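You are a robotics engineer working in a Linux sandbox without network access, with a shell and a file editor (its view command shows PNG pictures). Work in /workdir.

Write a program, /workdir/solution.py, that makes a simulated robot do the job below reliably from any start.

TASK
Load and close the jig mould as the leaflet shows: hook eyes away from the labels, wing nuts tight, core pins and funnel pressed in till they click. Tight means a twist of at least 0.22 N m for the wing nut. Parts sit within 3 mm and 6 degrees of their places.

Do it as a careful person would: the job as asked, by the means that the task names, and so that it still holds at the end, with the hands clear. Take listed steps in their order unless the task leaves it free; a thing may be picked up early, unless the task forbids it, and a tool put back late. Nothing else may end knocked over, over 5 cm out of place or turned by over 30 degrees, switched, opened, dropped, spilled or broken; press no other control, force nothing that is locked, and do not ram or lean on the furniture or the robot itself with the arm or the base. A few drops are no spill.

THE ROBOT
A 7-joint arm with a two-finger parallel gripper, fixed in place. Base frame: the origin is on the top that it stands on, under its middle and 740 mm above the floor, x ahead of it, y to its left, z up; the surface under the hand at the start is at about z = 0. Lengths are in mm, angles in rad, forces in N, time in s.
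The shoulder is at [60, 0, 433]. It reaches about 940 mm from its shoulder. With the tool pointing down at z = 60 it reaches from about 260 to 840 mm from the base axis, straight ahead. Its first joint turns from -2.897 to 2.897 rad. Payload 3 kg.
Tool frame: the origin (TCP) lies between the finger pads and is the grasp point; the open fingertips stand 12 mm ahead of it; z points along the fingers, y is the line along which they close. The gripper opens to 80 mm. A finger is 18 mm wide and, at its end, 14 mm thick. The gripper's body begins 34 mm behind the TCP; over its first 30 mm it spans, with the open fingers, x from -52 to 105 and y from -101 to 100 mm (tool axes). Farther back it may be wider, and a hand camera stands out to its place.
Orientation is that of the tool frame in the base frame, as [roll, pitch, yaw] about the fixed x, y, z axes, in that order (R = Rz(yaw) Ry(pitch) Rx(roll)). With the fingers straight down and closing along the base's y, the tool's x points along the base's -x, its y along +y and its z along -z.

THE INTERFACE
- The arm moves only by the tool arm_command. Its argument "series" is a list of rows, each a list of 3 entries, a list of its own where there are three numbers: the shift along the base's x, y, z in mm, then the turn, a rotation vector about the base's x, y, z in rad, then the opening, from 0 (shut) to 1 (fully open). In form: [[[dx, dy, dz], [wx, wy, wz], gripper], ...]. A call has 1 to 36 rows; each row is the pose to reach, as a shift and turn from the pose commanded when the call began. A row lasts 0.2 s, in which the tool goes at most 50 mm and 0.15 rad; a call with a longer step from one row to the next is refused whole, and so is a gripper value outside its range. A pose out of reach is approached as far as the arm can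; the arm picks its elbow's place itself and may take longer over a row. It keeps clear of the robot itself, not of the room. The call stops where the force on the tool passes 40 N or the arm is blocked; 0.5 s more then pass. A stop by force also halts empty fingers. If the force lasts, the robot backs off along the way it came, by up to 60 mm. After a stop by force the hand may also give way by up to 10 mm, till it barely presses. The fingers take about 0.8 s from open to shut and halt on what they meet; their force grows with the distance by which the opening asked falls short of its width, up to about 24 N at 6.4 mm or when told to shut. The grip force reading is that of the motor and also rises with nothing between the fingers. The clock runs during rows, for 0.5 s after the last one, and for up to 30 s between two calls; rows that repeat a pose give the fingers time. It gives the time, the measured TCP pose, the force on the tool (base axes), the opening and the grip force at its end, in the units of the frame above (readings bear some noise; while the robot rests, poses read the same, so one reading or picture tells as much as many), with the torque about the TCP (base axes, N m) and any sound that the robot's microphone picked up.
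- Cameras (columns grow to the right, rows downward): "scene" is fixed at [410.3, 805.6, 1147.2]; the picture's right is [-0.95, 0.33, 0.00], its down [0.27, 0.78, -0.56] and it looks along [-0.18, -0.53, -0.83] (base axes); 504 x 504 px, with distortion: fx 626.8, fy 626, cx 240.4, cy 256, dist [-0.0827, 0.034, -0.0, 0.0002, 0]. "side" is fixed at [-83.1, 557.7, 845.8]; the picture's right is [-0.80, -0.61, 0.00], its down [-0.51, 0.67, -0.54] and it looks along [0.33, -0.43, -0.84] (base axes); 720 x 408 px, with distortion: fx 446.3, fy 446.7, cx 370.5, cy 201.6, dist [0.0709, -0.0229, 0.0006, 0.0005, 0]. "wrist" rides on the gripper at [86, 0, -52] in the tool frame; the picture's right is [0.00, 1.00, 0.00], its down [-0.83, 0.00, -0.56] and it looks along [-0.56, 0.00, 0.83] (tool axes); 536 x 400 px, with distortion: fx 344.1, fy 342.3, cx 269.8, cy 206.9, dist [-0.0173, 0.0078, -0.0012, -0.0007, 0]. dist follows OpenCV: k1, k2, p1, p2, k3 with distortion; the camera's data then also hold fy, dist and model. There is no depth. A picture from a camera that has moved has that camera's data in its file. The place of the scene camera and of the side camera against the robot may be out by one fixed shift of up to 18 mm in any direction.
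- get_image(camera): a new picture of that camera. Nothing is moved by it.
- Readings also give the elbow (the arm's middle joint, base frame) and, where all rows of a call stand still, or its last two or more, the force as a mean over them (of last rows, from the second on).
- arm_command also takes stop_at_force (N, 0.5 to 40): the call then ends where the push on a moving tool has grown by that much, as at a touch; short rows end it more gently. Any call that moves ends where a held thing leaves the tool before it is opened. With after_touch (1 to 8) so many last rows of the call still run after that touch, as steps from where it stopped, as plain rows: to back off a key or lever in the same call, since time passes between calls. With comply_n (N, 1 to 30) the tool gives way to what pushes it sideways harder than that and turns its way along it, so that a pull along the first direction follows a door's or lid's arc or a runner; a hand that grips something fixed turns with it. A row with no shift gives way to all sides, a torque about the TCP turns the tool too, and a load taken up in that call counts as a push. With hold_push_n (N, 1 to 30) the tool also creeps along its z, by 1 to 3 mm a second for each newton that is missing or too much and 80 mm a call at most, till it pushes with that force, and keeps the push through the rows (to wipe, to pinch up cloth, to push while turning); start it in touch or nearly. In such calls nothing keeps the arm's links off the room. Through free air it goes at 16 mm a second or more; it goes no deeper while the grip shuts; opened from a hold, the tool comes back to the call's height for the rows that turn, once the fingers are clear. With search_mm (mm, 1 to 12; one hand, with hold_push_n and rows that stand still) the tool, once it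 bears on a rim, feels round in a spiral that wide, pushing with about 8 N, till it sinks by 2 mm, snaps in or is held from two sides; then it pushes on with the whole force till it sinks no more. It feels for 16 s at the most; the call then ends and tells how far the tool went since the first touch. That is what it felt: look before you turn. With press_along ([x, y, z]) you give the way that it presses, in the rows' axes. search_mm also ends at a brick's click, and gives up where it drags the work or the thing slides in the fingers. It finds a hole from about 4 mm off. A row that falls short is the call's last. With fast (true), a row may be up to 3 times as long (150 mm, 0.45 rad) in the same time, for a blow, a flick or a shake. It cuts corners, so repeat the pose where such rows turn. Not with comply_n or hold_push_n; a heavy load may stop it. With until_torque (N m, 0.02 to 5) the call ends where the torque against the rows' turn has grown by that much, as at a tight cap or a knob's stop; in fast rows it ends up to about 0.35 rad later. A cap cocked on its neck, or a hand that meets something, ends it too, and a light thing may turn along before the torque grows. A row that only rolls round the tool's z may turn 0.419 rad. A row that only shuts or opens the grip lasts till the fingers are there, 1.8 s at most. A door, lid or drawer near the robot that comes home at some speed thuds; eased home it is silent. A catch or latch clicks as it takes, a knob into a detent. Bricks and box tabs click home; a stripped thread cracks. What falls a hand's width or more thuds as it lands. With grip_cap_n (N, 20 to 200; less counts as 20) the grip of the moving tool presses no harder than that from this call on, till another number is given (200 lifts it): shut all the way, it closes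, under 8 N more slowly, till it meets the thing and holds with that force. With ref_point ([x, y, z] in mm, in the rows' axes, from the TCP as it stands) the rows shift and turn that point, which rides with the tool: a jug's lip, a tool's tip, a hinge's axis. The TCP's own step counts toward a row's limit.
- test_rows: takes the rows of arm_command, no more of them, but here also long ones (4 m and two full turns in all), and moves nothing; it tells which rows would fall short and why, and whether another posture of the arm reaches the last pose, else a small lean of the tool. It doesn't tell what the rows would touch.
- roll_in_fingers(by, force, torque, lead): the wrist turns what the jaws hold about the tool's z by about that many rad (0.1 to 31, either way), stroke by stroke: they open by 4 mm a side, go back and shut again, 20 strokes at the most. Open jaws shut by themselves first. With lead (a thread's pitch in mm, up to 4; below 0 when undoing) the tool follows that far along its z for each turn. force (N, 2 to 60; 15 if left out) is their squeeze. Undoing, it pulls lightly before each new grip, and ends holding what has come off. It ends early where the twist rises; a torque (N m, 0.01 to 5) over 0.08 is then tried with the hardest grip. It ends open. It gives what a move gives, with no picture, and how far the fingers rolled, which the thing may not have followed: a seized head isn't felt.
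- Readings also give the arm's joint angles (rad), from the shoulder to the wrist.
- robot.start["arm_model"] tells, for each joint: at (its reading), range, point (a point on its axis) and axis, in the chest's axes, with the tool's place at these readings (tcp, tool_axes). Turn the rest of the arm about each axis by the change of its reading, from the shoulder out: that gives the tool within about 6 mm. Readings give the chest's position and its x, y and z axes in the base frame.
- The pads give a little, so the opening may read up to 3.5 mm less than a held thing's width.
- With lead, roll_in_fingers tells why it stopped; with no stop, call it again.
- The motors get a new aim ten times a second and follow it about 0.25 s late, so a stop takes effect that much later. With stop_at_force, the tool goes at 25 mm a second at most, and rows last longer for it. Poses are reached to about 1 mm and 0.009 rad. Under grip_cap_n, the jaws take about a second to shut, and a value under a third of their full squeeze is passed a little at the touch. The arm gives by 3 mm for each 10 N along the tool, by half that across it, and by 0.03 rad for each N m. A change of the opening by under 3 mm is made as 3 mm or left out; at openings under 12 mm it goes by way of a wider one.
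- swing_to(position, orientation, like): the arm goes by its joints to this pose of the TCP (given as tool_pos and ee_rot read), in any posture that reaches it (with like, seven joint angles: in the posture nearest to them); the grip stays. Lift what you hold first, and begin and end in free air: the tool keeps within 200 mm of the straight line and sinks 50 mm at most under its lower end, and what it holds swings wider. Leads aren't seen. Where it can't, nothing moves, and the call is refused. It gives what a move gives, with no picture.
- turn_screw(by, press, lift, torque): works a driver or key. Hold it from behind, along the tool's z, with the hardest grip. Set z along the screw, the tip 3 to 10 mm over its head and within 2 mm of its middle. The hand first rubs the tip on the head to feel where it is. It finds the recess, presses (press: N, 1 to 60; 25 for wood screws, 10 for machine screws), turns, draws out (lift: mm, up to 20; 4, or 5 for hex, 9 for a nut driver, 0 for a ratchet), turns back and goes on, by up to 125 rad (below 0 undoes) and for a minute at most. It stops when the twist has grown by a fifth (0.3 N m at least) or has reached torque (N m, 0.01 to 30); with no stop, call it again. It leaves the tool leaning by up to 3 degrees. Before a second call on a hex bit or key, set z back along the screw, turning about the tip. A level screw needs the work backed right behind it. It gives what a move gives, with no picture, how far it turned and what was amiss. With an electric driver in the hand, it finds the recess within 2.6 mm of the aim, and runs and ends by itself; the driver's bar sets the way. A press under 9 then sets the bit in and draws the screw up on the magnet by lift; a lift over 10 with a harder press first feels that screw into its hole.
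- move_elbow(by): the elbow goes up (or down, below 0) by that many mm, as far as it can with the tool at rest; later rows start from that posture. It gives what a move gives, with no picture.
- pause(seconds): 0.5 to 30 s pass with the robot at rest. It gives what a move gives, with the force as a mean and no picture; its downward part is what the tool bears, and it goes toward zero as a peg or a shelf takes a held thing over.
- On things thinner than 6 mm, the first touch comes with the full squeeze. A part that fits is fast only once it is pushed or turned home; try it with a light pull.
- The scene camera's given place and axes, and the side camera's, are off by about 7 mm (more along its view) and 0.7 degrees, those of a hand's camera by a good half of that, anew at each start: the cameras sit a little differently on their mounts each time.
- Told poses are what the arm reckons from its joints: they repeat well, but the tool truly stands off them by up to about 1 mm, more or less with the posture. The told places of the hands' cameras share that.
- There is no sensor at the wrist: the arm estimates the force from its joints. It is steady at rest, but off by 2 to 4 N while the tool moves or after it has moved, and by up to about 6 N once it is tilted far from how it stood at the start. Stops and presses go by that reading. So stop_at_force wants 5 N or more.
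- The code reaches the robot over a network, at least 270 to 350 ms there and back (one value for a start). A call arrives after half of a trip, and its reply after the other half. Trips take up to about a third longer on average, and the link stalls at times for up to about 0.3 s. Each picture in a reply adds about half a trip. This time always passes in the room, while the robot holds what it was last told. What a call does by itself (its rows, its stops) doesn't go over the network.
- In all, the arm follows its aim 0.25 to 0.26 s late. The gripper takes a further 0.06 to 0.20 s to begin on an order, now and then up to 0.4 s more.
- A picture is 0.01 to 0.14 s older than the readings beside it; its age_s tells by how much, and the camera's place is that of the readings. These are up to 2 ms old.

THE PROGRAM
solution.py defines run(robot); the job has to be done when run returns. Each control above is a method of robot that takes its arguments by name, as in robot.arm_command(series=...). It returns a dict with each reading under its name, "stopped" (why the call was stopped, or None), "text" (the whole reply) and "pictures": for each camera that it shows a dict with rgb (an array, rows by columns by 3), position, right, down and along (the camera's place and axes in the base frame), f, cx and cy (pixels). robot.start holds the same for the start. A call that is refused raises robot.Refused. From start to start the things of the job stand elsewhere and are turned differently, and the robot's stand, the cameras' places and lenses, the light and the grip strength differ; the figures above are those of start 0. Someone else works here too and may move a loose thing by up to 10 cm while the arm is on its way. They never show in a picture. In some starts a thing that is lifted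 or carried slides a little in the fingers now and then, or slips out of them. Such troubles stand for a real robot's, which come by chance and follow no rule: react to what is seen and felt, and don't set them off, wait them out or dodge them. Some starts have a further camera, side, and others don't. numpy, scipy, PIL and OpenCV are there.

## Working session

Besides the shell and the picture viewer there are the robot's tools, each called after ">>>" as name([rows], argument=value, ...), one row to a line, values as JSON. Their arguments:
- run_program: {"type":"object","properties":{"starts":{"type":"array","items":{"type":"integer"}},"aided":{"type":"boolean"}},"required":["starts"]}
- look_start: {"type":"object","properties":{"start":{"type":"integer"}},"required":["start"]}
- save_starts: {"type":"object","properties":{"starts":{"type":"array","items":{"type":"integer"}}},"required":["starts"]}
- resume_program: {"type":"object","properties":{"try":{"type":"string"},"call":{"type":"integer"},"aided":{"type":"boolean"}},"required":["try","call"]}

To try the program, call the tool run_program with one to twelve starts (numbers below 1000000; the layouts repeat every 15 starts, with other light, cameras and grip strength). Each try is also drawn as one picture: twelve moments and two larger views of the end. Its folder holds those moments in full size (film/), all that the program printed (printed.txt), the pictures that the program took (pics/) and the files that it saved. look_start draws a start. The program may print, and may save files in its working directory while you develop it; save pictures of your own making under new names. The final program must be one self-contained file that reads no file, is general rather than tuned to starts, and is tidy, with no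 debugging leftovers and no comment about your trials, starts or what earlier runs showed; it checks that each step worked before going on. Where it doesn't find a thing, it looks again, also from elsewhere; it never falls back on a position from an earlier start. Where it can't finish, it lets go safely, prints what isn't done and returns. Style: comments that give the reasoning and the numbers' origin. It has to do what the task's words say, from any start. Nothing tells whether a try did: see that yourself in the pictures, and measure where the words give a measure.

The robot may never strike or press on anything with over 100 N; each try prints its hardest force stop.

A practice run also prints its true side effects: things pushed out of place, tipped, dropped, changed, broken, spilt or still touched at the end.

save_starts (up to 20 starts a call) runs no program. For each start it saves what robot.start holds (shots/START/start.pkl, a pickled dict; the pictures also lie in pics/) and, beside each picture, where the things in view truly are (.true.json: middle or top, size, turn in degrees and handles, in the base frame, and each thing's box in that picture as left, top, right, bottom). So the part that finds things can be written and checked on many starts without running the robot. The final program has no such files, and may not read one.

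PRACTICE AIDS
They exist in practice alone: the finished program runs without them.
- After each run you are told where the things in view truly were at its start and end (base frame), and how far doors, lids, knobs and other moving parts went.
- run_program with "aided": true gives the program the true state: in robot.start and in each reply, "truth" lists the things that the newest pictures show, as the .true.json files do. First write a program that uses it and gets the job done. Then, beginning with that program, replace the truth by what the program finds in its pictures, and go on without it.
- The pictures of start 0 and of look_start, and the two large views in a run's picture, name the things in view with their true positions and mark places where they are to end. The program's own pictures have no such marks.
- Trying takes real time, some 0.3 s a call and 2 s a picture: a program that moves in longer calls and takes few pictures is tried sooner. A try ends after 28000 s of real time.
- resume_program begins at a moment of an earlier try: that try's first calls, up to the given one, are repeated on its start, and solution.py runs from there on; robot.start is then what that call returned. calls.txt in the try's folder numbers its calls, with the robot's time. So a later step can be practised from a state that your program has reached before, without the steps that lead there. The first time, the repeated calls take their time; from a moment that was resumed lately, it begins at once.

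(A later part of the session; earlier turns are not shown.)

```bash
cd /workdir; ls; ls src dev runs; wc -l src/*; cat src/a_geometry.py src/b_shapes.py
```

```text
dev
pics
runs
shots
solution.py
src
start0
view
dev:
base0.py
base1.py
build.sh
cam.py
ctl.py
d5.py
fit2.py
fit3.py
fit4.py
fit5.py
fitbase.py
fitbase2.py
geo.py
kin.py
leaf.py
mont.py
t1.py
t2.py
t3.py
t4.py
t_prec.py
t_tour.py
topng.py
tour.py
vz.py
x0.npy
x1.npy

runs:
002_start0
003_start11
004_start0
005_start0
006_start0
007_start0
008_start0
009_start0
010_start0
011_start0
012_start0
013_start0
014_start0
015_start0
016_start0
017_start0
018_start0
019_start0
020_start0
021_start0
022_start0
023_start0
024_start0
025_start0
026_start15
028_start15
029_start15
030_start15
031_start16
031_start17
031_start18
031_start20
031_start21
031_start22
031_start24
031_start28

src:
a_geometry.py
b_shapes.py
c_vision.py
d_arm.py
  155 src/a_geometry.py
  120 src/b_shapes.py
  119 src/c_vision.py
  175 src/d_arm.py
  569 total
"""Load and close the jig mould.

The leaflet's order is kept: inserts, hooks, dowels, cover, washers, wing nuts, core pins, funnel.

Everything is measured with the wrist camera, by fitting the edges of the parts' shapes to its
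pictures. A part is measured from close by before it is gripped, then again in the fingers together
with the mould, and a third time in its place after it was let go. Lengths are in mm, angles in rad,
forces in N. A pose is a 4 x 4 matrix in the robot's base frame unless its name says otherwise.
"""
import itertools

import cv2
import numpy as np
from scipy.ndimage import map_coordinates
from scipy.spatial.transform import Rotation

PI = np.pi
inverse = np.linalg.inv


class Trouble(Exception):
    """A step did not work out; the caller may try it again or give up."""


# ----------------------------------------------------------------------------------------------
# Poses and boxes
# ----------------------------------------------------------------------------------------------

DOWN = np.diag([-1.0, 1.0, -1.0, 1.0])  # the tool with its fingers down and its camera towards -x
AXIS = np.array([60.0, 0.0])  # where the arm's first joint stands


def pose(x=0.0, y=0.0, z=0.0, yaw=0.0):
    c, s = np.cos(yaw), np.sin(yaw)
    return np.array([[c, -s, 0, x], [s, c, 0, y], [0, 0, 1, z], [0, 0, 0, 1.0]])


def turn(vector):
    """The pose that turns by a rotation vector."""
    result = np.eye(4)
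    result[:3, :3] = cv2.Rodrigues(np.array(vector, float))[0]
    return result


def hand(x, y, z, yaw, lean=0.0):
    """A tool pose; at yaw 0 the camera is on the -x side, and a lean over 0 lifts the camera."""
    return pose(x, y, z, yaw) @ DOWN @ turn([0, lean, 0])


def shifted(place, x=0.0, y=0.0, z=0.0):
    """The pose moved along the base's axes."""
    return pose(x, y, z) @ place


def at_height(place, z):
    return shifted(place, z=z - place[2, 3])


def spun(place, angle):
    """The pose turned about the upright through its own origin."""
    return pose(*place[:3, 3], angle) @ pose(*-place[:3, 3]) @ place


def apply(place, points):
    return np.asarray(points, float) @ place[:3, :3].T + place[:3, 3]


def yaw_of(place):
    """The heading, taken from the y axis, which a lean of the hand leaves level."""
    return np.arctan2(-place[0, 1], place[1, 1])


def tilt_of(place):
    return np.arccos(min(1.0, abs(place[2, 2])))


def turn_between(a, b):
    return Rotation.from_matrix(b[:3, :3] @ a[:3, :3].T).as_rotvec()


def distance(a, b):
    return np.linalg.norm(a[:3, 3] - b[:3, 3])


def wrapped(angle):
    return (angle + PI) % (2 * PI) - PI


def unit(vectors):
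    vectors = np.asarray(vectors, float)
    return vectors / np.maximum(np.linalg.norm(vectors, axis=-1, keepdims=True), 1e-9)


def between(start, path, step, step_angle=0.13):
    """Poses along straight lines through the path, at most step mm and step_angle rad apart."""
    poses = []
    for end in path:
        spin, shift = turn_between(start, end), end[:3, 3] - start[:3, 3]
        count = int(np.ceil(max(np.linalg.norm(shift) / step, np.linalg.norm(spin) / step_angle, 1)))
        for share in np.arange(1, count + 1) / count:
            poses.append(turn(spin * share) @ start)
            poses[-1][:3, 3] = start[:3, 3] + shift * share
        start = end
    return poses


def to_polar(place):
    """Radius and azimuth about the arm's axis, height, yaw, and the tilt about the tool's x and y."""
    x, y = place[:2, 3] - AXIS
    tipping = np.cross([0, 0, -1.0], place[:3, 2])
    tipping = unit(tipping) * np.arccos(np.clip(-place[2, 2], -1, 1))
    upright = turn(-tipping) @ place
    return np.r_[np.hypot(x, y), np.arctan2(y, x), place[2, 3], yaw_of(upright), (tipping @ upright[:3, :3])[:2]]


def from_polar(values):
    radius, azimuth, z, yaw, roll, lean = values
    x, y = AXIS + radius * np.array([np.cos(azimuth), np.sin(azimuth)])
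    return pose(x, y, z, yaw) @ DOWN @ turn([roll, lean, 0])


def arc(start, end):
    """Poses between two polar ones: the way leads round the robot, not through it."""
    change = np.abs(end - start)
    length = np.linalg.norm([change[0], change[1] * max(start[0], end[0]), change[2]])
    count = int(np.ceil(max(length / 40, np.linalg.norm(change[3:]) / 0.12, 1)))
    return [from_polar(start + (end - start) * k / count) for k in range(1, count + 1)]


def boxes(*spans):
    """Boxes from (x0, x1, y0, y1, z0, z1), each as four rows: middle, then three half edges."""
    spans = np.array(spans, float).reshape(-1, 3, 2)
    return np.concatenate([spans.mean(2)[:, None], np.diff(spans) / 2 * np.eye(3)], 1)


def moved(place, solids):
    result = solids @ place[:3, :3].T
    result[:, 0] += place[:3, 3]
    return result


def gap(first, second):
    """The least distance between two sets of boxes (a lower bound, by separating axes)."""
    if not len(first) or not len(second):
        return np.inf
    sizes = [np.linalg.norm(solids[:, 1:], axis=(1, 2)) for solids in (first, second)]
    rough = np.linalg.norm(first[:, None, 0] - second[None, :, 0], axis=2) - sizes[0][:, None] - sizes[1]
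    i, j = np.nonzero(rough <= max(rough.min(), 30))
    a, b = first[i], second[j]
    axes = unit(np.concatenate([a[:, 1:], b[:, 1:], np.cross(a[:, 1:, None], b[:, None, 1:]).reshape(-1, 9, 3)], 1))
    reach = np.abs(axes @ np.concatenate([a[:, 1:], b[:, 1:]], 1).transpose(0, 2, 1)).sum(2)
    apart = np.abs(np.einsum("nak,nk->na", axes, a[:, 0] - b[:, 0])) - reach
    return np.where(reach > 1e-3, apart, -np.inf).max(1).min()


# ----------------------------------------------------------------------------------------------
# The shapes of the things, measured in pictures of them. The origin is under a thing's middle;
# on the mould, x runs along the row of pockets and y away from the labels.
# ----------------------------------------------------------------------------------------------

def line(start, end, step=4.0):
    """Samples of an edge, each as a point and a direction. Corners are left out: they are blurred."""
    start, end = np.array(start, float), np.array(end, float)
    count = max(1, round(np.linalg.norm(end - start) / step))
    shares = (np.arange(count)[:, None] + 0.5) / count
    return np.c_[start + (end - start) * shares, np.tile(unit(end - start), (count, 1))]


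def outline(corners, z, step=4.0):
    return np.vstack([line((*a, z), (*b, z), step) for a, b in zip(corners, corners[1:])])


def rectangle(x0, x1, y0, y1, z, step=4.0):
    return outline([(x0, y0), (x1, y0), (x1, y1), (x0, y1), (x0, y0)], z, step)


def circle(x, y, z, radius, count=16, first=0.0, last=2 * PI):
    angles = first + (np.arange(count) + 0.5) * (last - first) / count
    c, s = np.cos(angles), np.sin(angles)
    return np.c_[x + radius * c, y + radius * s, 0 * c + z, -s, c, 0 * c]


class Shape:
    """Sharp edges, and the solid blocks, upright rounds (x, y, radius, z0, z1) and wire of a thing."""

    def __init__(self, edges=(), blocks=(), rounds=(), wire=None):
        self.edges = np.vstack([np.zeros((0, 6)), *edges])
        self.blocks, self.rounds, self.wire = np.reshape(blocks, (-1, 6)), np.reshape(rounds, (-1, 5)), wire
        self.boxes = boxes(*self.blocks, *[(x - r, x + r, y - r, y + r, z0, z1) for x, y, r, z0, z1 in self.rounds])

    def contours(self, eye):
        """The sharp edges, and the outlines of the round pieces as seen from the eye."""
        edges = [self.edges]
        for x, y, radius, z0, z1 in self.rounds:
            away = np.hypot(eye[0] - x, eye[1] - y)
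            if away > 2 * radius:
                for angle in np.arctan2(eye[1] - y, eye[0] - x) + np.arccos(radius / away) * np.array([-1, 1]):
                    side = x + radius * np.cos(angle), y + radius * np.sin(angle)
                    edges.append(line((*side, z0 + 1.5), (*side, z1 - 1.5), 2.5))
        if self.wire is not None:
            aside = WIRE_RADIUS * unit(np.cross(self.wire[:, 3:], eye - self.wire[:, :3]))
            edges += [self.wire + np.c_[side * aside, 0 * aside] for side in (-1, 1)]
        return np.vstack(edges)

    def hides(self, points, eye, margin):
        """Which points lie behind the thing, grown by the margin, as seen from the eye."""
        ray = eye - points
        ray[np.abs(ray) < 1e-6] = 1e-6
        hidden = np.zeros(len(points), bool)
        for block in self.blocks:
            a, b = (block[::2] - margin - points) / ray, (block[1::2] + margin - points) / ray
            hidden |= np.minimum(a, b).max(1).clip(0) < np.maximum(a, b).min(1).clip(None, 1)
        for x, y, radius, z0, z1 in self.rounds:
            a, b = (z0 - margin - points[:, 2]) / ray[:, 2], (z1 + margin - points[:, 2]) / ray[:, 2]
            first, last = np.minimum(a, b).clip(0), np.maximum(a, b).clip(None, 1)
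            nearest = (((x, y) - points[:, :2]) * ray[:, :2]).sum(1) / (ray[:, :2] ** 2).sum(1)
            closest = points[:, :2] + np.clip(nearest, first, last)[:, None] * ray[:, :2]
            hidden |= (first < last) & (np.linalg.norm(closest - (x, y), axis=1) < radius + margin)
        return hidden


POCKETS = (-72.0, -24.0, 24.0, 72.0)
ENDS = (-113.0, 113.0)  # x of the studs and of the dowels
STUD_Y, DOWEL_Y, LABEL_Y, BOSS_Y = -20.0, 24.0, -45.0, -10.0
PIN_X, PIN_Y = -5.0, 23.2  # a core pin's hole, from the middle of its pocket
WIRE_RADIUS = 1.1

BASE = Shape([rectangle(-130, 130, -52, 52, 26, 6)]
             + [rectangle(x - 16.65, x + 16.65, -36.6, 36.6, 26, 8) for x in POCKETS]
             + [rectangle(x - 17.9, x + 17.9, -50.5, -39.3, 26, 7) for x in POCKETS]
             + [circle(x, DOWEL_Y, 26, 6.25) for x in ENDS],
             [(-130, 130, -52, 52, 0, 26)], [(x, STUD_Y, 3.9, 26, 63) for x in ENDS])
INSERT = Shape([outline([(side * x, y) for x, y in corners], 18, 3) for side in (-1, 1) for corners in
                ([(0, -36), (16, -36), (16, -3), (11.7, -3), (11.7, -31.8), (0, -31.8)],
                 [(0, 36), (16, 36), (16, 15), (11.7, 15), (11.7, 29.2), (0, 29.2)])]
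               + [circle(0, -20, 18, 5.7)], [(-16, 16, -36, 36, 0, 18)])
HOOK = Shape(wire=np.vstack([line((-9, 26, 1.1), (-9, -16.5, 1.1), 2.5), circle(0, -16.5, 1.1, 9, 12, PI, 2 * PI),
                             line((9, -16.5, 1.1), (8.4, -10, 1.1), 2.5), line((-8, 27, 1.1), (2, 27, 1.1), 2),
                             circle(5.7, 27, 1.1, 2.6, 7, -2.4, 2.4)]))
HOOK.boxes = boxes((-10, 10, -26.5, 30.5, 0, 2.2))
DOWEL = Shape([circle(0, 0, 40, 4.5), circle(0, 0, 38.5, 6)], rounds=[(0, 0, 6, 0, 38.5)])
COVER = Shape([rectangle(-130, 130, -38, 38, 10, 5), circle(0, BOSS_Y, 31, 16, 20), circle(0, BOSS_Y, 31, 6.2, 10),
               circle(0, BOSS_Y, 10, 16, 20)]
              + [circle(x, y, 10, r) for x in ENDS for y, r in ((DOWEL_Y, 6.26), (STUD_Y, 4.67))]
              + [circle(x + PIN_X, PIN_Y, 10, 1.95, 8) for x in POCKETS],
              [(-130, 130, -38, 38, 0, 10)], [(0, BOSS_Y, 16, 10, 31)])
WASHER = Shape([circle(0, 0, 8, 10.8, 28), circle(0, 0, 8, 4.4, 20)], rounds=[(0, 0, 11, 0, 8)])
WING = [(8, 1), (12, 4), (19, 11), (19, 17), (15.5, 20.5), (11, 20.3), (7.5, 11)]  # its outline, as (x, z)
NUT = Shape([circle(0, 0, 10, 7.3, 24), circle(0, 0, 10, 4.4, 20)]
            + [line((side * x0, y, z0), (side * x1, y, z1), 2.5) for side in (-1, 1) for y in (-2, 2)
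               for (x0, z0), (x1, z1) in zip(WING[1:], WING[2:])],
            [span for side in (-1, 1) for span in ((*sorted((side * 11.5, side * 18)), -2, 2, 10, 18.5),
                                                   (*sorted((side * 8, side * 12)), -2, 2, 4, 12))],
            [(0, 0, 7.7, 0, 10)])
NUT.boxes = boxes((-19, 19, -2, 2, 0, 21), (-8, 8, -8, 8, 0, 10))
PIN = Shape([circle(0, 0, 14, 6.9, 24), circle(0, 0, 0, 7, 16)], rounds=[(0, 0, 7, 0, 14)])  # the origin is under its head
FUNNEL = Shape([circle(0, 0, 20, 15, 28), circle(0, 0, 20, 12.35, 24)])  # the origin is under its cup
FUNNEL.boxes = boxes((-15, 15, -15, 15, 0, 20))
RACK = Shape([rectangle(-92, 92, -30, -8, 18, 6), rectangle(-92, 92, 21, 34, 18, 6)], [(-92, 92, -30, 34, 0, 17)])
HOLDER = Shape([rectangle(-90.5, 90.5, -46, 46, 18, 6)], [(-90.5, 90.5, -46, 46, 0, 18)])


def fingers(opening):
    """The fingers in the tool's frame. The edges are those of the dark pads' faces towards the camera."""
    edges, blocks = [], []
    for side in (-1, 1):
        y = side * opening / 2
        edges += [line((FX, y + side * FY, 10), (FX, y + side * FY, -3), 1),
                  line((FX, y + side * 1.5, FZ), (FX, y + side * 9, FZ), 1)]
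        blocks += [(-9, 9, *sorted((y, y + side * 14)), -8, 12), (-10.5, 10.5, *sorted((y + side * 9, y + side * 27)), -34, -6)]
    return Shape(edges, blocks)


FX, FY, FZ = 8.75, 10.0, 12.0
```

```bash
cd /workdir; cat src/c_vision.py src/d_arm.py
```

```text
# ----------------------------------------------------------------------------------------------
# Seeing
# ----------------------------------------------------------------------------------------------

def orientation_maps(image, weak):
    """Cosine and sine of twice the gradient's direction, faded out for gradients under `weak`."""
    gx, gy = (cv2.Sobel(image, cv2.CV_32F, *order, scale=0.125) for order in ((1, 0), (0, 1)))
    xx, yy, xy = (gx * gx).mean(2), (gy * gy).mean(2), (gx * gy).mean(2)
    return np.dstack([xx - yy, 2 * xy]) / (xx + yy + weak ** 2)[..., None]


def adjusted(place, change):
    """The pose shifted (mm) and turned (rad) along and about its own axes."""
    return place @ pose(*change[:3]) @ turn(change[3:])


class View:
    """A picture of the wrist camera. `things` are the (shape, pose) that may hide something in it."""

    def __init__(self, picture, tool, opening, mount, things=()):
        self.picture, self.tool, self.camera = picture, tool, tool @ mount
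        self.opening, self.things = opening, list(things)
        # On a log scale an edge is as strong in the shade as in the light.
        self.image = cv2.GaussianBlur(np.log(picture["rgb"].astype(np.float32) + 14), (0, 0), 0.7)
        self.size = np.array(self.image.shape[1::-1])

    def pixels(self, points):
        local = (points - self.camera[:3, 3]) @ self.camera[:3, :3]
        x, y = (local[..., :2] / np.maximum(local[..., 2:], 10)).T
        k1, k2, p1, p2, _ = self.picture["dist"]
        r = np.minimum(x * x + y * y, 2)
        scale = 1 + k1 * r + k2 * r * r
        u, v = x * scale + 2 * p1 * x * y + p2 * (r + 2 * x * x), y * scale + p1 * (r + 2 * y * y) + 2 * p2 * x * y
        return np.array([self.picture["f"] * u + self.picture["cx"], self.picture["fy"] * v + self.picture["cy"]]).T

    def shows(self, points, but=None):
        """Which points are in the picture and not behind the fingers or a thing other than `but`."""
        pixels = self.pixels(points)
        shown = ((pixels > 3) & (pixels < self.size - 4)).all(1)
        blockers = [(shape, place, 0.3) for shape, place in self.things if place is not but]
        if but is not self.tool:
            blockers.append((fingers(self.opening), self.tool, 0.8))
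        for shape, place, margin in blockers:
            back = inverse(place)
            shown &= ~shape.hides(apply(back, points), apply(back, self.camera[:3, 3]), margin)
        return shown

    def visible_edges(self, shape, place, but=None):
        eye = apply(inverse(place), self.camera[:3, 3])
        edges = shape.contours(eye)
        return edges[~shape.hides(edges[:, :3], eye, -0.45) & self.shows(apply(place, edges[:, :3]), but)]

    def project(self, edges, places):
        """Pixels and unit normals of edge samples, for one pose or many."""
        rotations = np.swapaxes(places[..., :3, :3], -1, -2)
        points = edges[:, :3] @ rotations + places[..., None, :3, 3]
        pixels = self.pixels(points)
        along = unit(self.pixels(points + 0.1 * edges[:, 3:] @ rotations) - pixels)
        return pixels, along[..., ::-1] * (-1, 1)

    def sample(self, image, pixels):
        return np.stack([map_coordinates(image[..., k], [pixels[..., 1], pixels[..., 0]], order=1, mode="nearest")
                         for k in range(image.shape[2])], -1)

    def colour(self, points):
        """The median colour at those of the points that can be seen, or None."""
        points = points[self.shows(points)]
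        return np.median(self.sample(self.image, self.pixels(points)), 0) if len(points) else None

    def agreement(self, edges, places, blur):
        """For each pose, how well the picture's edges agree with the given ones: from -1 to 1."""
        maps = cv2.GaussianBlur(orientation_maps(self.image, 0.025), (0, 0), blur)
        pixels, normals = self.project(edges, np.asarray(places))
        c, s = self.sample(maps, pixels).T
        nx, ny = normals.T
        inside = ((pixels > 0) & (pixels < self.size - 1)).all(-1).T
        return ((c * (nx * nx - ny * ny) + s * 2 * nx * ny) * inside).mean(0)

    def match(self, edges, place, reach):
        """For each sample the picture's edge within reach px across it: pixels, normals and weights."""
        pixels, normals = self.project(edges, place)
        offsets = np.arange(-reach - 1, reach + 1.01, 0.5)
        strip = pixels[:, None, None] + offsets[:, None] * normals[:, None, None]
        strip = strip + np.array([-1.2, 0, 1.2])[:, None, None] * (normals[:, ::-1] * (1, -1))[:, None, None]
        # Edges are put half way up in the picture's own scale; the log would pull them to the dark side.
        profile = np.exp(self.sample(self.image, strip)).mean(1)
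        slope = np.linalg.norm(profile[:, 2:] - profile[:, :-2], axis=2) / profile.mean((1, 2))[:, None] / 3 ** 0.5
        before, here, after, offsets = slope[:, :-2], slope[:, 1:-1], slope[:, 2:], offsets[2:-2]
        peaks = here * ((here >= before) & (here >= after))
        best = np.arange(len(edges)), np.argmax(peaks * np.exp(-0.5 * (offsets / reach) ** 2), 1)
        bend = np.minimum(before[best] - 2 * here[best] + after[best], -1e-6)
        offset = offsets[best[1]] + np.clip(0.25 * (before[best] - after[best]) / bend, -0.25, 0.25)
        return pixels + offset[:, None] * normals, normals, peaks[best] ** 2 / (peaks[best] ** 2 + 0.03 ** 2)

    def fit(self, shape, place, doubt, reaches=(4, 2.5, 1.5, 1.5), but=None):
        """The pose that fits the picture's edges best, and the share of them that it explains.

        `doubt` tells by how much the given pose may be off along and about its own axes.
        """
        first, total, support = place, np.zeros(6), 0.0
        steps = np.array([1, 1, 1, 0.01, 0.01, 0.01]) * 0.05
        for reach in reaches:
            edges = self.visible_edges(shape, place, but)
            if len(edges) < 6:
                return place, 0.0
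            targets, normals, weights = self.match(edges, place, reach)
            for _ in range(3):
                trials = np.array([adjusted(first, total + step) for step in np.vstack([np.zeros(6), np.diag(steps)])])
                misses = ((self.project(edges, trials)[0] - targets) * normals).sum(2)
                slopes = (misses[1:] - misses[0]) / steps[:, None]
                trust = weights / (1 + (misses[0] / (reach / 3)) ** 2)
                prior = 1 / np.square(doubt)  # an edge is taken to be good to about 1 px
                total = total - np.linalg.solve(slopes * trust @ slopes.T + np.diag(prior),
                                                slopes * trust @ misses[0] + prior * total)
            place = adjusted(first, total)
            support = np.mean(weights * (np.abs(misses[0]) < 1.0))
        return place, support


# ----------------------------------------------------------------------------------------------
# The arm
# ----------------------------------------------------------------------------------------------

class Chain:
    """The arm's joints. The controller follows a path with the least joint motion, and so does this."""

    def __init__(self, start):
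        model, chest = start["arm_model"], np.array(start["chest position"])
        self.zero = np.array(model["at"])
        self.low, self.high = np.array(model["range"]).T
        self.points, self.axes = np.array(model["point"]) + chest, unit(model["axis"])
        self.tcp, self.tool = np.array(model["tcp"]) + chest, np.array(model["tool_axes"]).T

    def forward(self, joints):
        """For each posture: the tool's place and axes, the Jacobian (m, rad) and the joints' places."""
        rotation, shift = np.tile(np.eye(3), (len(joints), 1, 1)), np.zeros((len(joints), 3))
        points, axes = [], []
        for point, axis, angle in zip(self.points, self.axes, (joints - self.zero).T):
            points.append(rotation @ point + shift)
            axes.append(rotation @ axis)
            rotation = rotation @ Rotation.from_rotvec(angle[:, None] * axis).as_matrix()
            shift = points[-1] - rotation @ point
        tcp, points, axes = rotation @ self.tcp + shift, np.stack(points, 1), np.stack(axes, 1)
        jacobian = np.concatenate([np.cross(axes, tcp[:, None] - points) / 1000, axes], 2).transpose(0, 2, 1)
        return tcp, rotation @ self.tool, jacobian, points

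    def follow(self, joints, path):
        """The postures at the path's end and the worst strain on the way, for each first posture."""
        joints = np.atleast_2d(joints).astype(float)
        worst = np.zeros(len(joints))
        for place in path:
            for _ in range(3):
                tcp, rotation, jacobian, points = self.forward(joints)
                spin = Rotation.from_matrix(place[:3, :3] @ rotation.transpose(0, 2, 1)).as_rotvec()
                error = np.c_[(place[:3, 3] - tcp) / 1000, spin]
                across = jacobian.transpose(0, 2, 1)
                joints = joints + (across @ np.linalg.solve(jacobian @ across + 1e-4 * np.eye(6), error[..., None]))[..., 0]
            worst = np.maximum(worst, self.strain(joints, points) + 9 * (np.abs(error).max(1) > 0.015))
        return joints, worst

    def strain(self, joints, points):
        """0 for an easy posture, 1 and more with a joint at its end or the elbow swung down low."""
        room = np.minimum(joints - self.low, self.high - joints) - 0.03
        wanted = np.array([0.4, 0.3, 0.4, 0.15, 0.3, 0.2, 0.4])
        return np.maximum((1 - room / wanted).clip(0).max(1) ** 2, (620 - points[:, 3, 2]).clip(0) ** 2 / 220 ** 2)

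    def alternatives(self, joints, place):
        """Two chains of postures, one each way, that leave the tool where it is."""
        postures = np.array([joints, joints], float)
        way = np.array([[1.0], [-1.0]]) * np.linalg.svd(self.forward(postures[:1])[2])[2][0, -1]
        chains, alive = ([], []), [True, True]
        for _ in range(40):
            free = np.linalg.svd(self.forward(postures)[2])[2][:, -1]
            way = free * np.sign((free * way).sum(1, keepdims=True))
            postures, strain = self.follow(postures + 0.15 * way, [place])
            for side in (0, 1):
                alive[side] = alive[side] and strain[side] < 1
                if alive[side]:
                    chains[side].append(postures[side])
        return chains


class Arm:
    """Moves the tool, and keeps track of the commanded pose, from which the rows of a call count."""

    def __init__(self, robot):
        self.robot, self.chain, self.reading = robot, Chain(robot.start), robot.start
        self.aim, self.opening = self.place, min(80.0, self.width)

    @property
    def place(self):
        result = pose(*self.reading["tool_pos"])
        result[:3, :3] = Rotation.from_euler("xyz", self.reading["ee_rot"]).as_matrix()
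        return result

    @property
    def width(self):
        return self.reading["width"]

    @property
    def joints(self):
        return np.array(self.reading["joint angles"])

    def rows(self, poses):
        rows, last = [], np.zeros(3)
        for place in poses:
            spin = turn_between(self.aim, place)
            last = min((spin, spin - 2 * PI * unit(spin)), key=lambda v: np.linalg.norm(v - last))
            rows.append([(place[:3, 3] - self.aim[:3, 3]).tolist(), last.tolist(), self.opening / 80])
        return rows

    def reaches(self, path):
        """Ask the robot whether it can follow the path from where it stands."""
        poses = between(self.aim, path, 45)
        stride = len(poses) // 36 + 1
        reply = self.robot.test_rows(series=self.rows(poses[::-stride][::-1]))
        return "would fall short" not in reply["text"]

    def go(self, *path, step=40):
        """Move through free air, step mm in each row of 0.2 s."""
        poses = between(self.aim, path, step)
        for first in range(0, len(poses), 22):  # 22 rows stay under half a turn
            part = poses[first:first + 22]
            self.reading = self.robot.arm_command(series=self.rows(part))
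            self.aim = part[-1]
            if self.reading["stopped"] or "out of reach" in self.reading["text"] or distance(self.place, self.aim) > 5:
                self.aim = self.place
                raise Trouble("the arm did not get there: " + (self.reading["stopped"] or "out of reach"))

    def grip(self, opening):
        self.opening = float(np.clip(opening, 0, 80))
        self.reading = self.robot.arm_command(series=self.rows([self.aim]))
        return self.width

    def swing(self, postures):
        """Go through other postures at the same tool pose, in steps that keep the tool within 5 mm."""
        angles = Rotation.from_matrix(self.aim[:3, :3]).as_euler("xyz")
        for posture in postures[::-5][::-1]:
            try:
                self.reading = self.robot.swing_to(position=self.aim[:3, 3].tolist(), orientation=angles.tolist(),
                                                   like=posture.tolist())
            except self.robot.Refused:
                return

    def routes(self, start, joints, goal, then, clear):
        """Ways from start to goal after which the poses `then` are in reach, the easiest first.

        Each is (cost, first leg, change of posture, second leg, last posture). Close to its column the
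        arm must hold its wrist outwards, far away inwards; about 350 mm out the forearm is upright and
        either is possible, so the posture is changed there.
        """
        here, there = to_polar(start), to_polar(goal)
        rest = between(goal, then, 40)
        found = []
        for way in (0, 1):
            change = wrapped(there[3] - here[3])
            there[3] = here[3] + change - way * 2 * PI * np.sign(change)
            effort = 0.05 * abs(there[3] - here[3])
            direct = arc(here, there)
            if clear(direct):
                end, strain = self.chain.follow(joints, direct + rest)
                found.append((strain[0] + effort, strain[0], direct, [], [], end[0]))
                if found[-1][0] < 0.3:
                    break
            for radius in (350, 270):
                middle = np.r_[radius, (here + there)[1:4] / 2, 0, 0]
                first, second = arc(here, middle), arc(middle, there)
                halfway, first_strain = self.chain.follow(joints, first)
                if first_strain[0] >= 1 or not clear(first + second):
                    continue
                chains = self.chain.alternatives(halfway[0], first[-1])
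                swings = [[]] + [chain[:k + 1] for chain in chains for k in range(1, len(chain), 2)]
                ends, strains = self.chain.follow([(swing or halfway)[-1] for swing in swings], second + rest)
                for swing, end, strain in zip(swings, ends, np.maximum(strains, first_strain[0])):
                    found.append((strain + effort + 0.15 + 0.01 * len(swing), strain, first, swing, second, end))
        # The last joint's range is lopsided: with the fifth wound the other way, little of it is left.
        found.sort(key=lambda route: route[0] + 0.2 * max(0, route[-1][4] - 0.5))
        return [route[:1] + route[2:] for route in found if route[1] < 1]

    def travel(self, goal, then, clear, step=40):
        """Take the easiest route that the robot itself finds in reach."""
        for _ in range(2):
            for _, first, swing, second, _ in self.routes(self.aim, self.joints, goal, then, clear)[:6]:
                if self.reaches(first + ([] if swing else second + list(then))):
                    self.go(*first, step=step)
                    self.swing(swing)
                    if swing and not self.reaches(second + list(then)):
                        break
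                    return self.go(*second, step=step)
            else:
                break
        raise Trouble("no way to that pose")
```

```bash
cd /workdir; cat dev/vz.py dev/t4.py dev/t_tour.py dev/build.sh dev/mont.py
```

```text
import sys,pickle,glob,time; sys.path.insert(0,'/workdir')
import solution as S
from solution import *
np.set_printoptions(precision=2,suppress=True,linewidth=180)
NOM=np.eye(4); NOM[:3,:3]=np.array([[0,1,0],[-.827,0,-.5622],[-.5622,0,.827]]).T; NOM[:3,3]=[86.2,0,-51.9]
def told(c):
    T=np.eye(4); u,_,v=np.linalg.svd(np.array([c['right'],c['down'],c['along']]).T); T[:3,:3]=u@v; T[:3,3]=c['position']; return T
def read(c):
    T=pose(*c['tool_pos']); T[:3,:3]=Rotation.from_euler('xyz',c['ee_rot']).as_matrix(); return T
def load(f,mount=None,src='cam'):
    c=pickle.load(open(f,'rb'))
    if 'pictures' in c: c=c['pictures']['wrist']
    v=View(c,told(c)@inverse(NOM) if src=='cam' else read(c),c.get('width',80),NOM if mount is None else mount); v.name=f; return v
def truths(d):
    T={}
    for f in glob.glob(d+'/*.pkl'):
        for t in pickle.load(open(f,'rb')).get('truth') or []: T[(t['name'],tuple(t['centre'][:2]))]=t
    return list(T.values())
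def tpose(t,z=None): return pose(*t['centre'][:2],t['foot_top_z'][0] if z is None else z,np.radians(t['yaw']))
def P6(T): return np.r_[T[:3,3],np.degrees(Rotation.from_matrix(T[:3,:3]).as_euler('xyz'))]
def draw(v,items,k=3,crop=True,pad=14,text=None):
    im=cv2.resize(v.picture['rgb'][:,:,::-1],None,fx=k,fy=k,interpolation=cv2.INTER_CUBIC); im=(255*(im/255.)**0.7).astype(np.uint8); U=[]
    for shape,place in items:
        e=v.visible_edges(shape,place,place); uv=v.pixels(apply(place,e[:,:3])); U.append(uv)
        for a,b in uv: cv2.circle(im,(int((a+.5)*k),int((b+.5)*k)),1,(0,255,0),-1)
    U=np.vstack(U) if U else []
    if crop and len(U):
        lo=np.clip(U.min(0)-pad,0,[535,399])*k; hi=np.clip(U.max(0)+pad,0,[535,399])*k; im=im[int(lo[1]):int(hi[1])+1,int(lo[0]):int(hi[0])+1].copy()
    if text: cv2.putText(im,text,(2,12),0,.42,(0,255,255))
    return im
def tile(ims,out='/workdir/view/m1.png',W=1900):
    rows=[];cur=[];w=0
    for im in ims:
        im=im[:,:W]
        if w+im.shape[1]>W: rows.append(cur);cur=[];w=0
        cur.append(im);w+=im.shape[1]
    rows.append(cur); o=[]
    for r in rows:
        h=max(i.shape[0] for i in r); x=np.hstack([np.pad(i,((0,h-i.shape[0]),(0,0),(0,0))) for i in r]); o.append(np.pad(x,((0,2),(0,W-x.shape[1]),(0,0))))
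    cv2.imwrite(out,np.vstack(o))
DIRS=sorted(glob.glob('/workdir/runs/029*')+glob.glob('/workdir/runs/031*'))
from vz import *
from scipy.optimize import least_squares
# mount from the base alone, with both pose sources; then finger edge positions
ims=[]
for d in DIRS:
    if not glob.glob(d+'/b7.pkl'): continue
    B0=tpose([t for t in truths(d) if t['name']=='mould base'][0])
    for src in('cam','read'):
        V=[load(f,src=src) for f in sorted(glob.glob(d+'/b?.pkl'))]; F=[]
        for v in V:
            g=[B0@pose(x,y) for x in range(-8,9,2) for y in range(-10,11,2)]
            P=g[np.argmax(v.agreement(v.visible_edges(BASE,B0),g,2))]
            P,s=v.fit(BASE,P,[9,9,9,.03,.03,.03],(8,5,3,2,1.5,1.5)); F.append(inverse(v.camera)@P)
        def res(x):
            M=adjusted(NOM,x[:6]); B=adjusted(B0,np.r_[x[6:9],0,0,x[9]]); out=[]
            for v,f in zip(V,F):
                E=inverse(v.tool)@B@inverse(M@f); out.append(np.r_[E[:3,3]/.3,Rotation.from_matrix(E[:3,:3]).as_rotvec()/.002])
            return np.r_[np.concatenate(out),x[:3]/4,x[3:6]/.007,x[8]/.7]
        s=least_squares(res,np.zeros(10)); r=s.fun[:48].reshape(8,6)
        print(d[-2:],src.ljust(4),s.x[:3],1000*s.x[3:6],'base',s.x[6:9],'rms',np.sqrt((r**2).mean(0))*[.3,.3,.3,2,2,2])
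        if src=='cam':
            M=adjusted(NOM,s.x[:6]); out=[]
            for k in (0,4,5):
                v=V[k]; v.camera=v.tool@M; P,sc=v.fit(fingers(v.opening),v.tool,[1e-3,5,5,1e-5,1e-5,1e-5],(8,5,3,2,1.5),v.tool); out.append(np.r_[(inverse(v.tool)@P)[1:3,3],sc])
                if len(ims)<6: ims.append(draw(v,[(fingers(v.opening),v.tool)],3))
            print('     fingers',*out)
tile(ims)
import pickle
np.set_printoptions(precision=2,suppress=True,linewidth=170)
def shot(a,name):
    r=a.robot.get_image(camera='wrist'); c=r['pictures']['wrist']
    c.update(tool_pos=a.reading['tool_pos'],ee_rot=a.reading['ee_rot'],q=a.joints,width=a.width,truth=r.get('truth'))
    pickle.dump(c,open(name+'.pkl','wb')); return r.get('truth') or []
LEAN=0.595
def run(robot):
    a=Arm(robot); ok=lambda p:True
    sw=a.swing
    def swing(P):
        if P: q=a.joints; t=a.reading['time_s']; sw(P); print('swing',q,a.joints,P[-1],round(a.reading['time_s']-t,1),a.place[:3,3]-a.aim[:3,3])
    a.swing=swing
    a.go(at_height(a.aim,350))
    az0=to_polar(a.aim)[1]; azs=np.radians([-90,-55,-20,15,50]); tr=list(robot.start['truth'])
    for k in (range(5) if az0<-.35 else range(4,-1,-1)):
        a.travel(from_polar([365,azs[k],340,azs[k],0,LEAN]),[],ok); tr+=shot(a,f't{k}')
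    b=[t for t in tr if t['name']=='mould base'][0]; B=pose(*b['centre'][:2],0,np.radians(b['yaw']))
    for k,(x,y) in list(enumerate([(-290,-60),(-290,120),(0,190),(280,100),(280,-60)]))[::1 if az0<-.35 else -1]:
        r,az=to_polar(B@pose(x,y))[:2]
        a.travel(from_polar([max(r,300)+42,az,310,az,0,LEAN]),[],ok); shot(a,f'z{k}')
    r,az=to_polar(B)[:2]; yaw=np.radians(b['yaw'])+(1.5*PI if r<300 else .5*PI); sg=1 if r<300 else -1
    a.travel(from_polar([350,az,300,az,0,0]),[],ok); a.go(at_height(a.aim,115))
    for k,(x,y,z,dy,w) in enumerate([(0,60,125,0,80),(-80,20,110,0,80),(80,20,110,0,80),(0,0,90,0,80),(0,50*sg,100,0,40),(0,50*sg,100,0,8),(-70,40,120,.7,80),(70,40,120,-.7,80)]):
        a.travel(hand(*(B@[x,y,z,1])[:3],yaw+dy),[],ok)
        if w!=a.opening: a.grip(w)
        shot(a,f'b{k}')
    print(a.joints,a.reading['time_s'])
    if EXP:
        err=lambda:np.r_[a.place[:3,3]-a.aim[:3,3],1000*turn_between(a.aim,a.place)]
        a.go(hand(*(B@[0,0,110,1])[:3],yaw)); print('0',err())
        def d(dx=0,dy=0,dz=0,dw=0,**kw):
            p=a.place; a.go(spun(shifted(a.aim,dx,dy,dz),dw),**kw); print((dx,dy,dz,dw),'mv',a.place[:3,3]-p[:3,3],np.round(1000*turn_between(p,a.place)),'err',err()[:3],err()[3:].round())
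        d()
        for x in (.3,.3,.3,.6,-.6,1,-1.2): d(x)
        for y in (.3,.3,-.6,1.2): d(0,y)
        for k in range(3): d(dz=-3,step=1.5)
        for x,y in((.3,0),(0,.3),(-.5,.5)): d(x,y,-3,step=1.5)
        for w in (.003,.003,.006,-.01): d(dw=w)
        for w in (.003,.003,-.006): d(0,0,2,w)
        for k in range(3): d(dz=10); d(dz=-10,step=2)
EXP=False
#!/bin/bash
cd /workdir; cat src/*.py "$@" > solution.py
import cv2,sys,numpy as np
def mont(out,files,cols=2,scale=1.5,rot=False,label=True):
    ims=[]
    for f in files:
        im=cv2.imread(f)
        if rot: im=im[::-1,::-1]
        im=cv2.resize(im,None,fx=scale,fy=scale,interpolation=cv2.INTER_CUBIC)
        if label: cv2.putText(im,f.split('/')[-1],(5,15),0,0.5,(0,255,255),1)
        ims.append(im)
    h=max(i.shape[0] for i in ims); w=max(i.shape[1] for i in ims)
    ims=[np.pad(i,((0,h-i.shape[0]),(0,w-i.shape[1]),(0,0))) for i in ims]
    while len(ims)%cols: ims.append(np.zeros_like(ims[0]))
    cv2.imwrite(out,np.vstack([np.hstack(ims[i:i+cols]) for i in range(0,len(ims),cols)]))
if __name__=='__main__':
    mont(sys.argv[1],sys.argv[5:],int(sys.argv[2]),float(sys.argv[3]),sys.argv[4]=='r')
```

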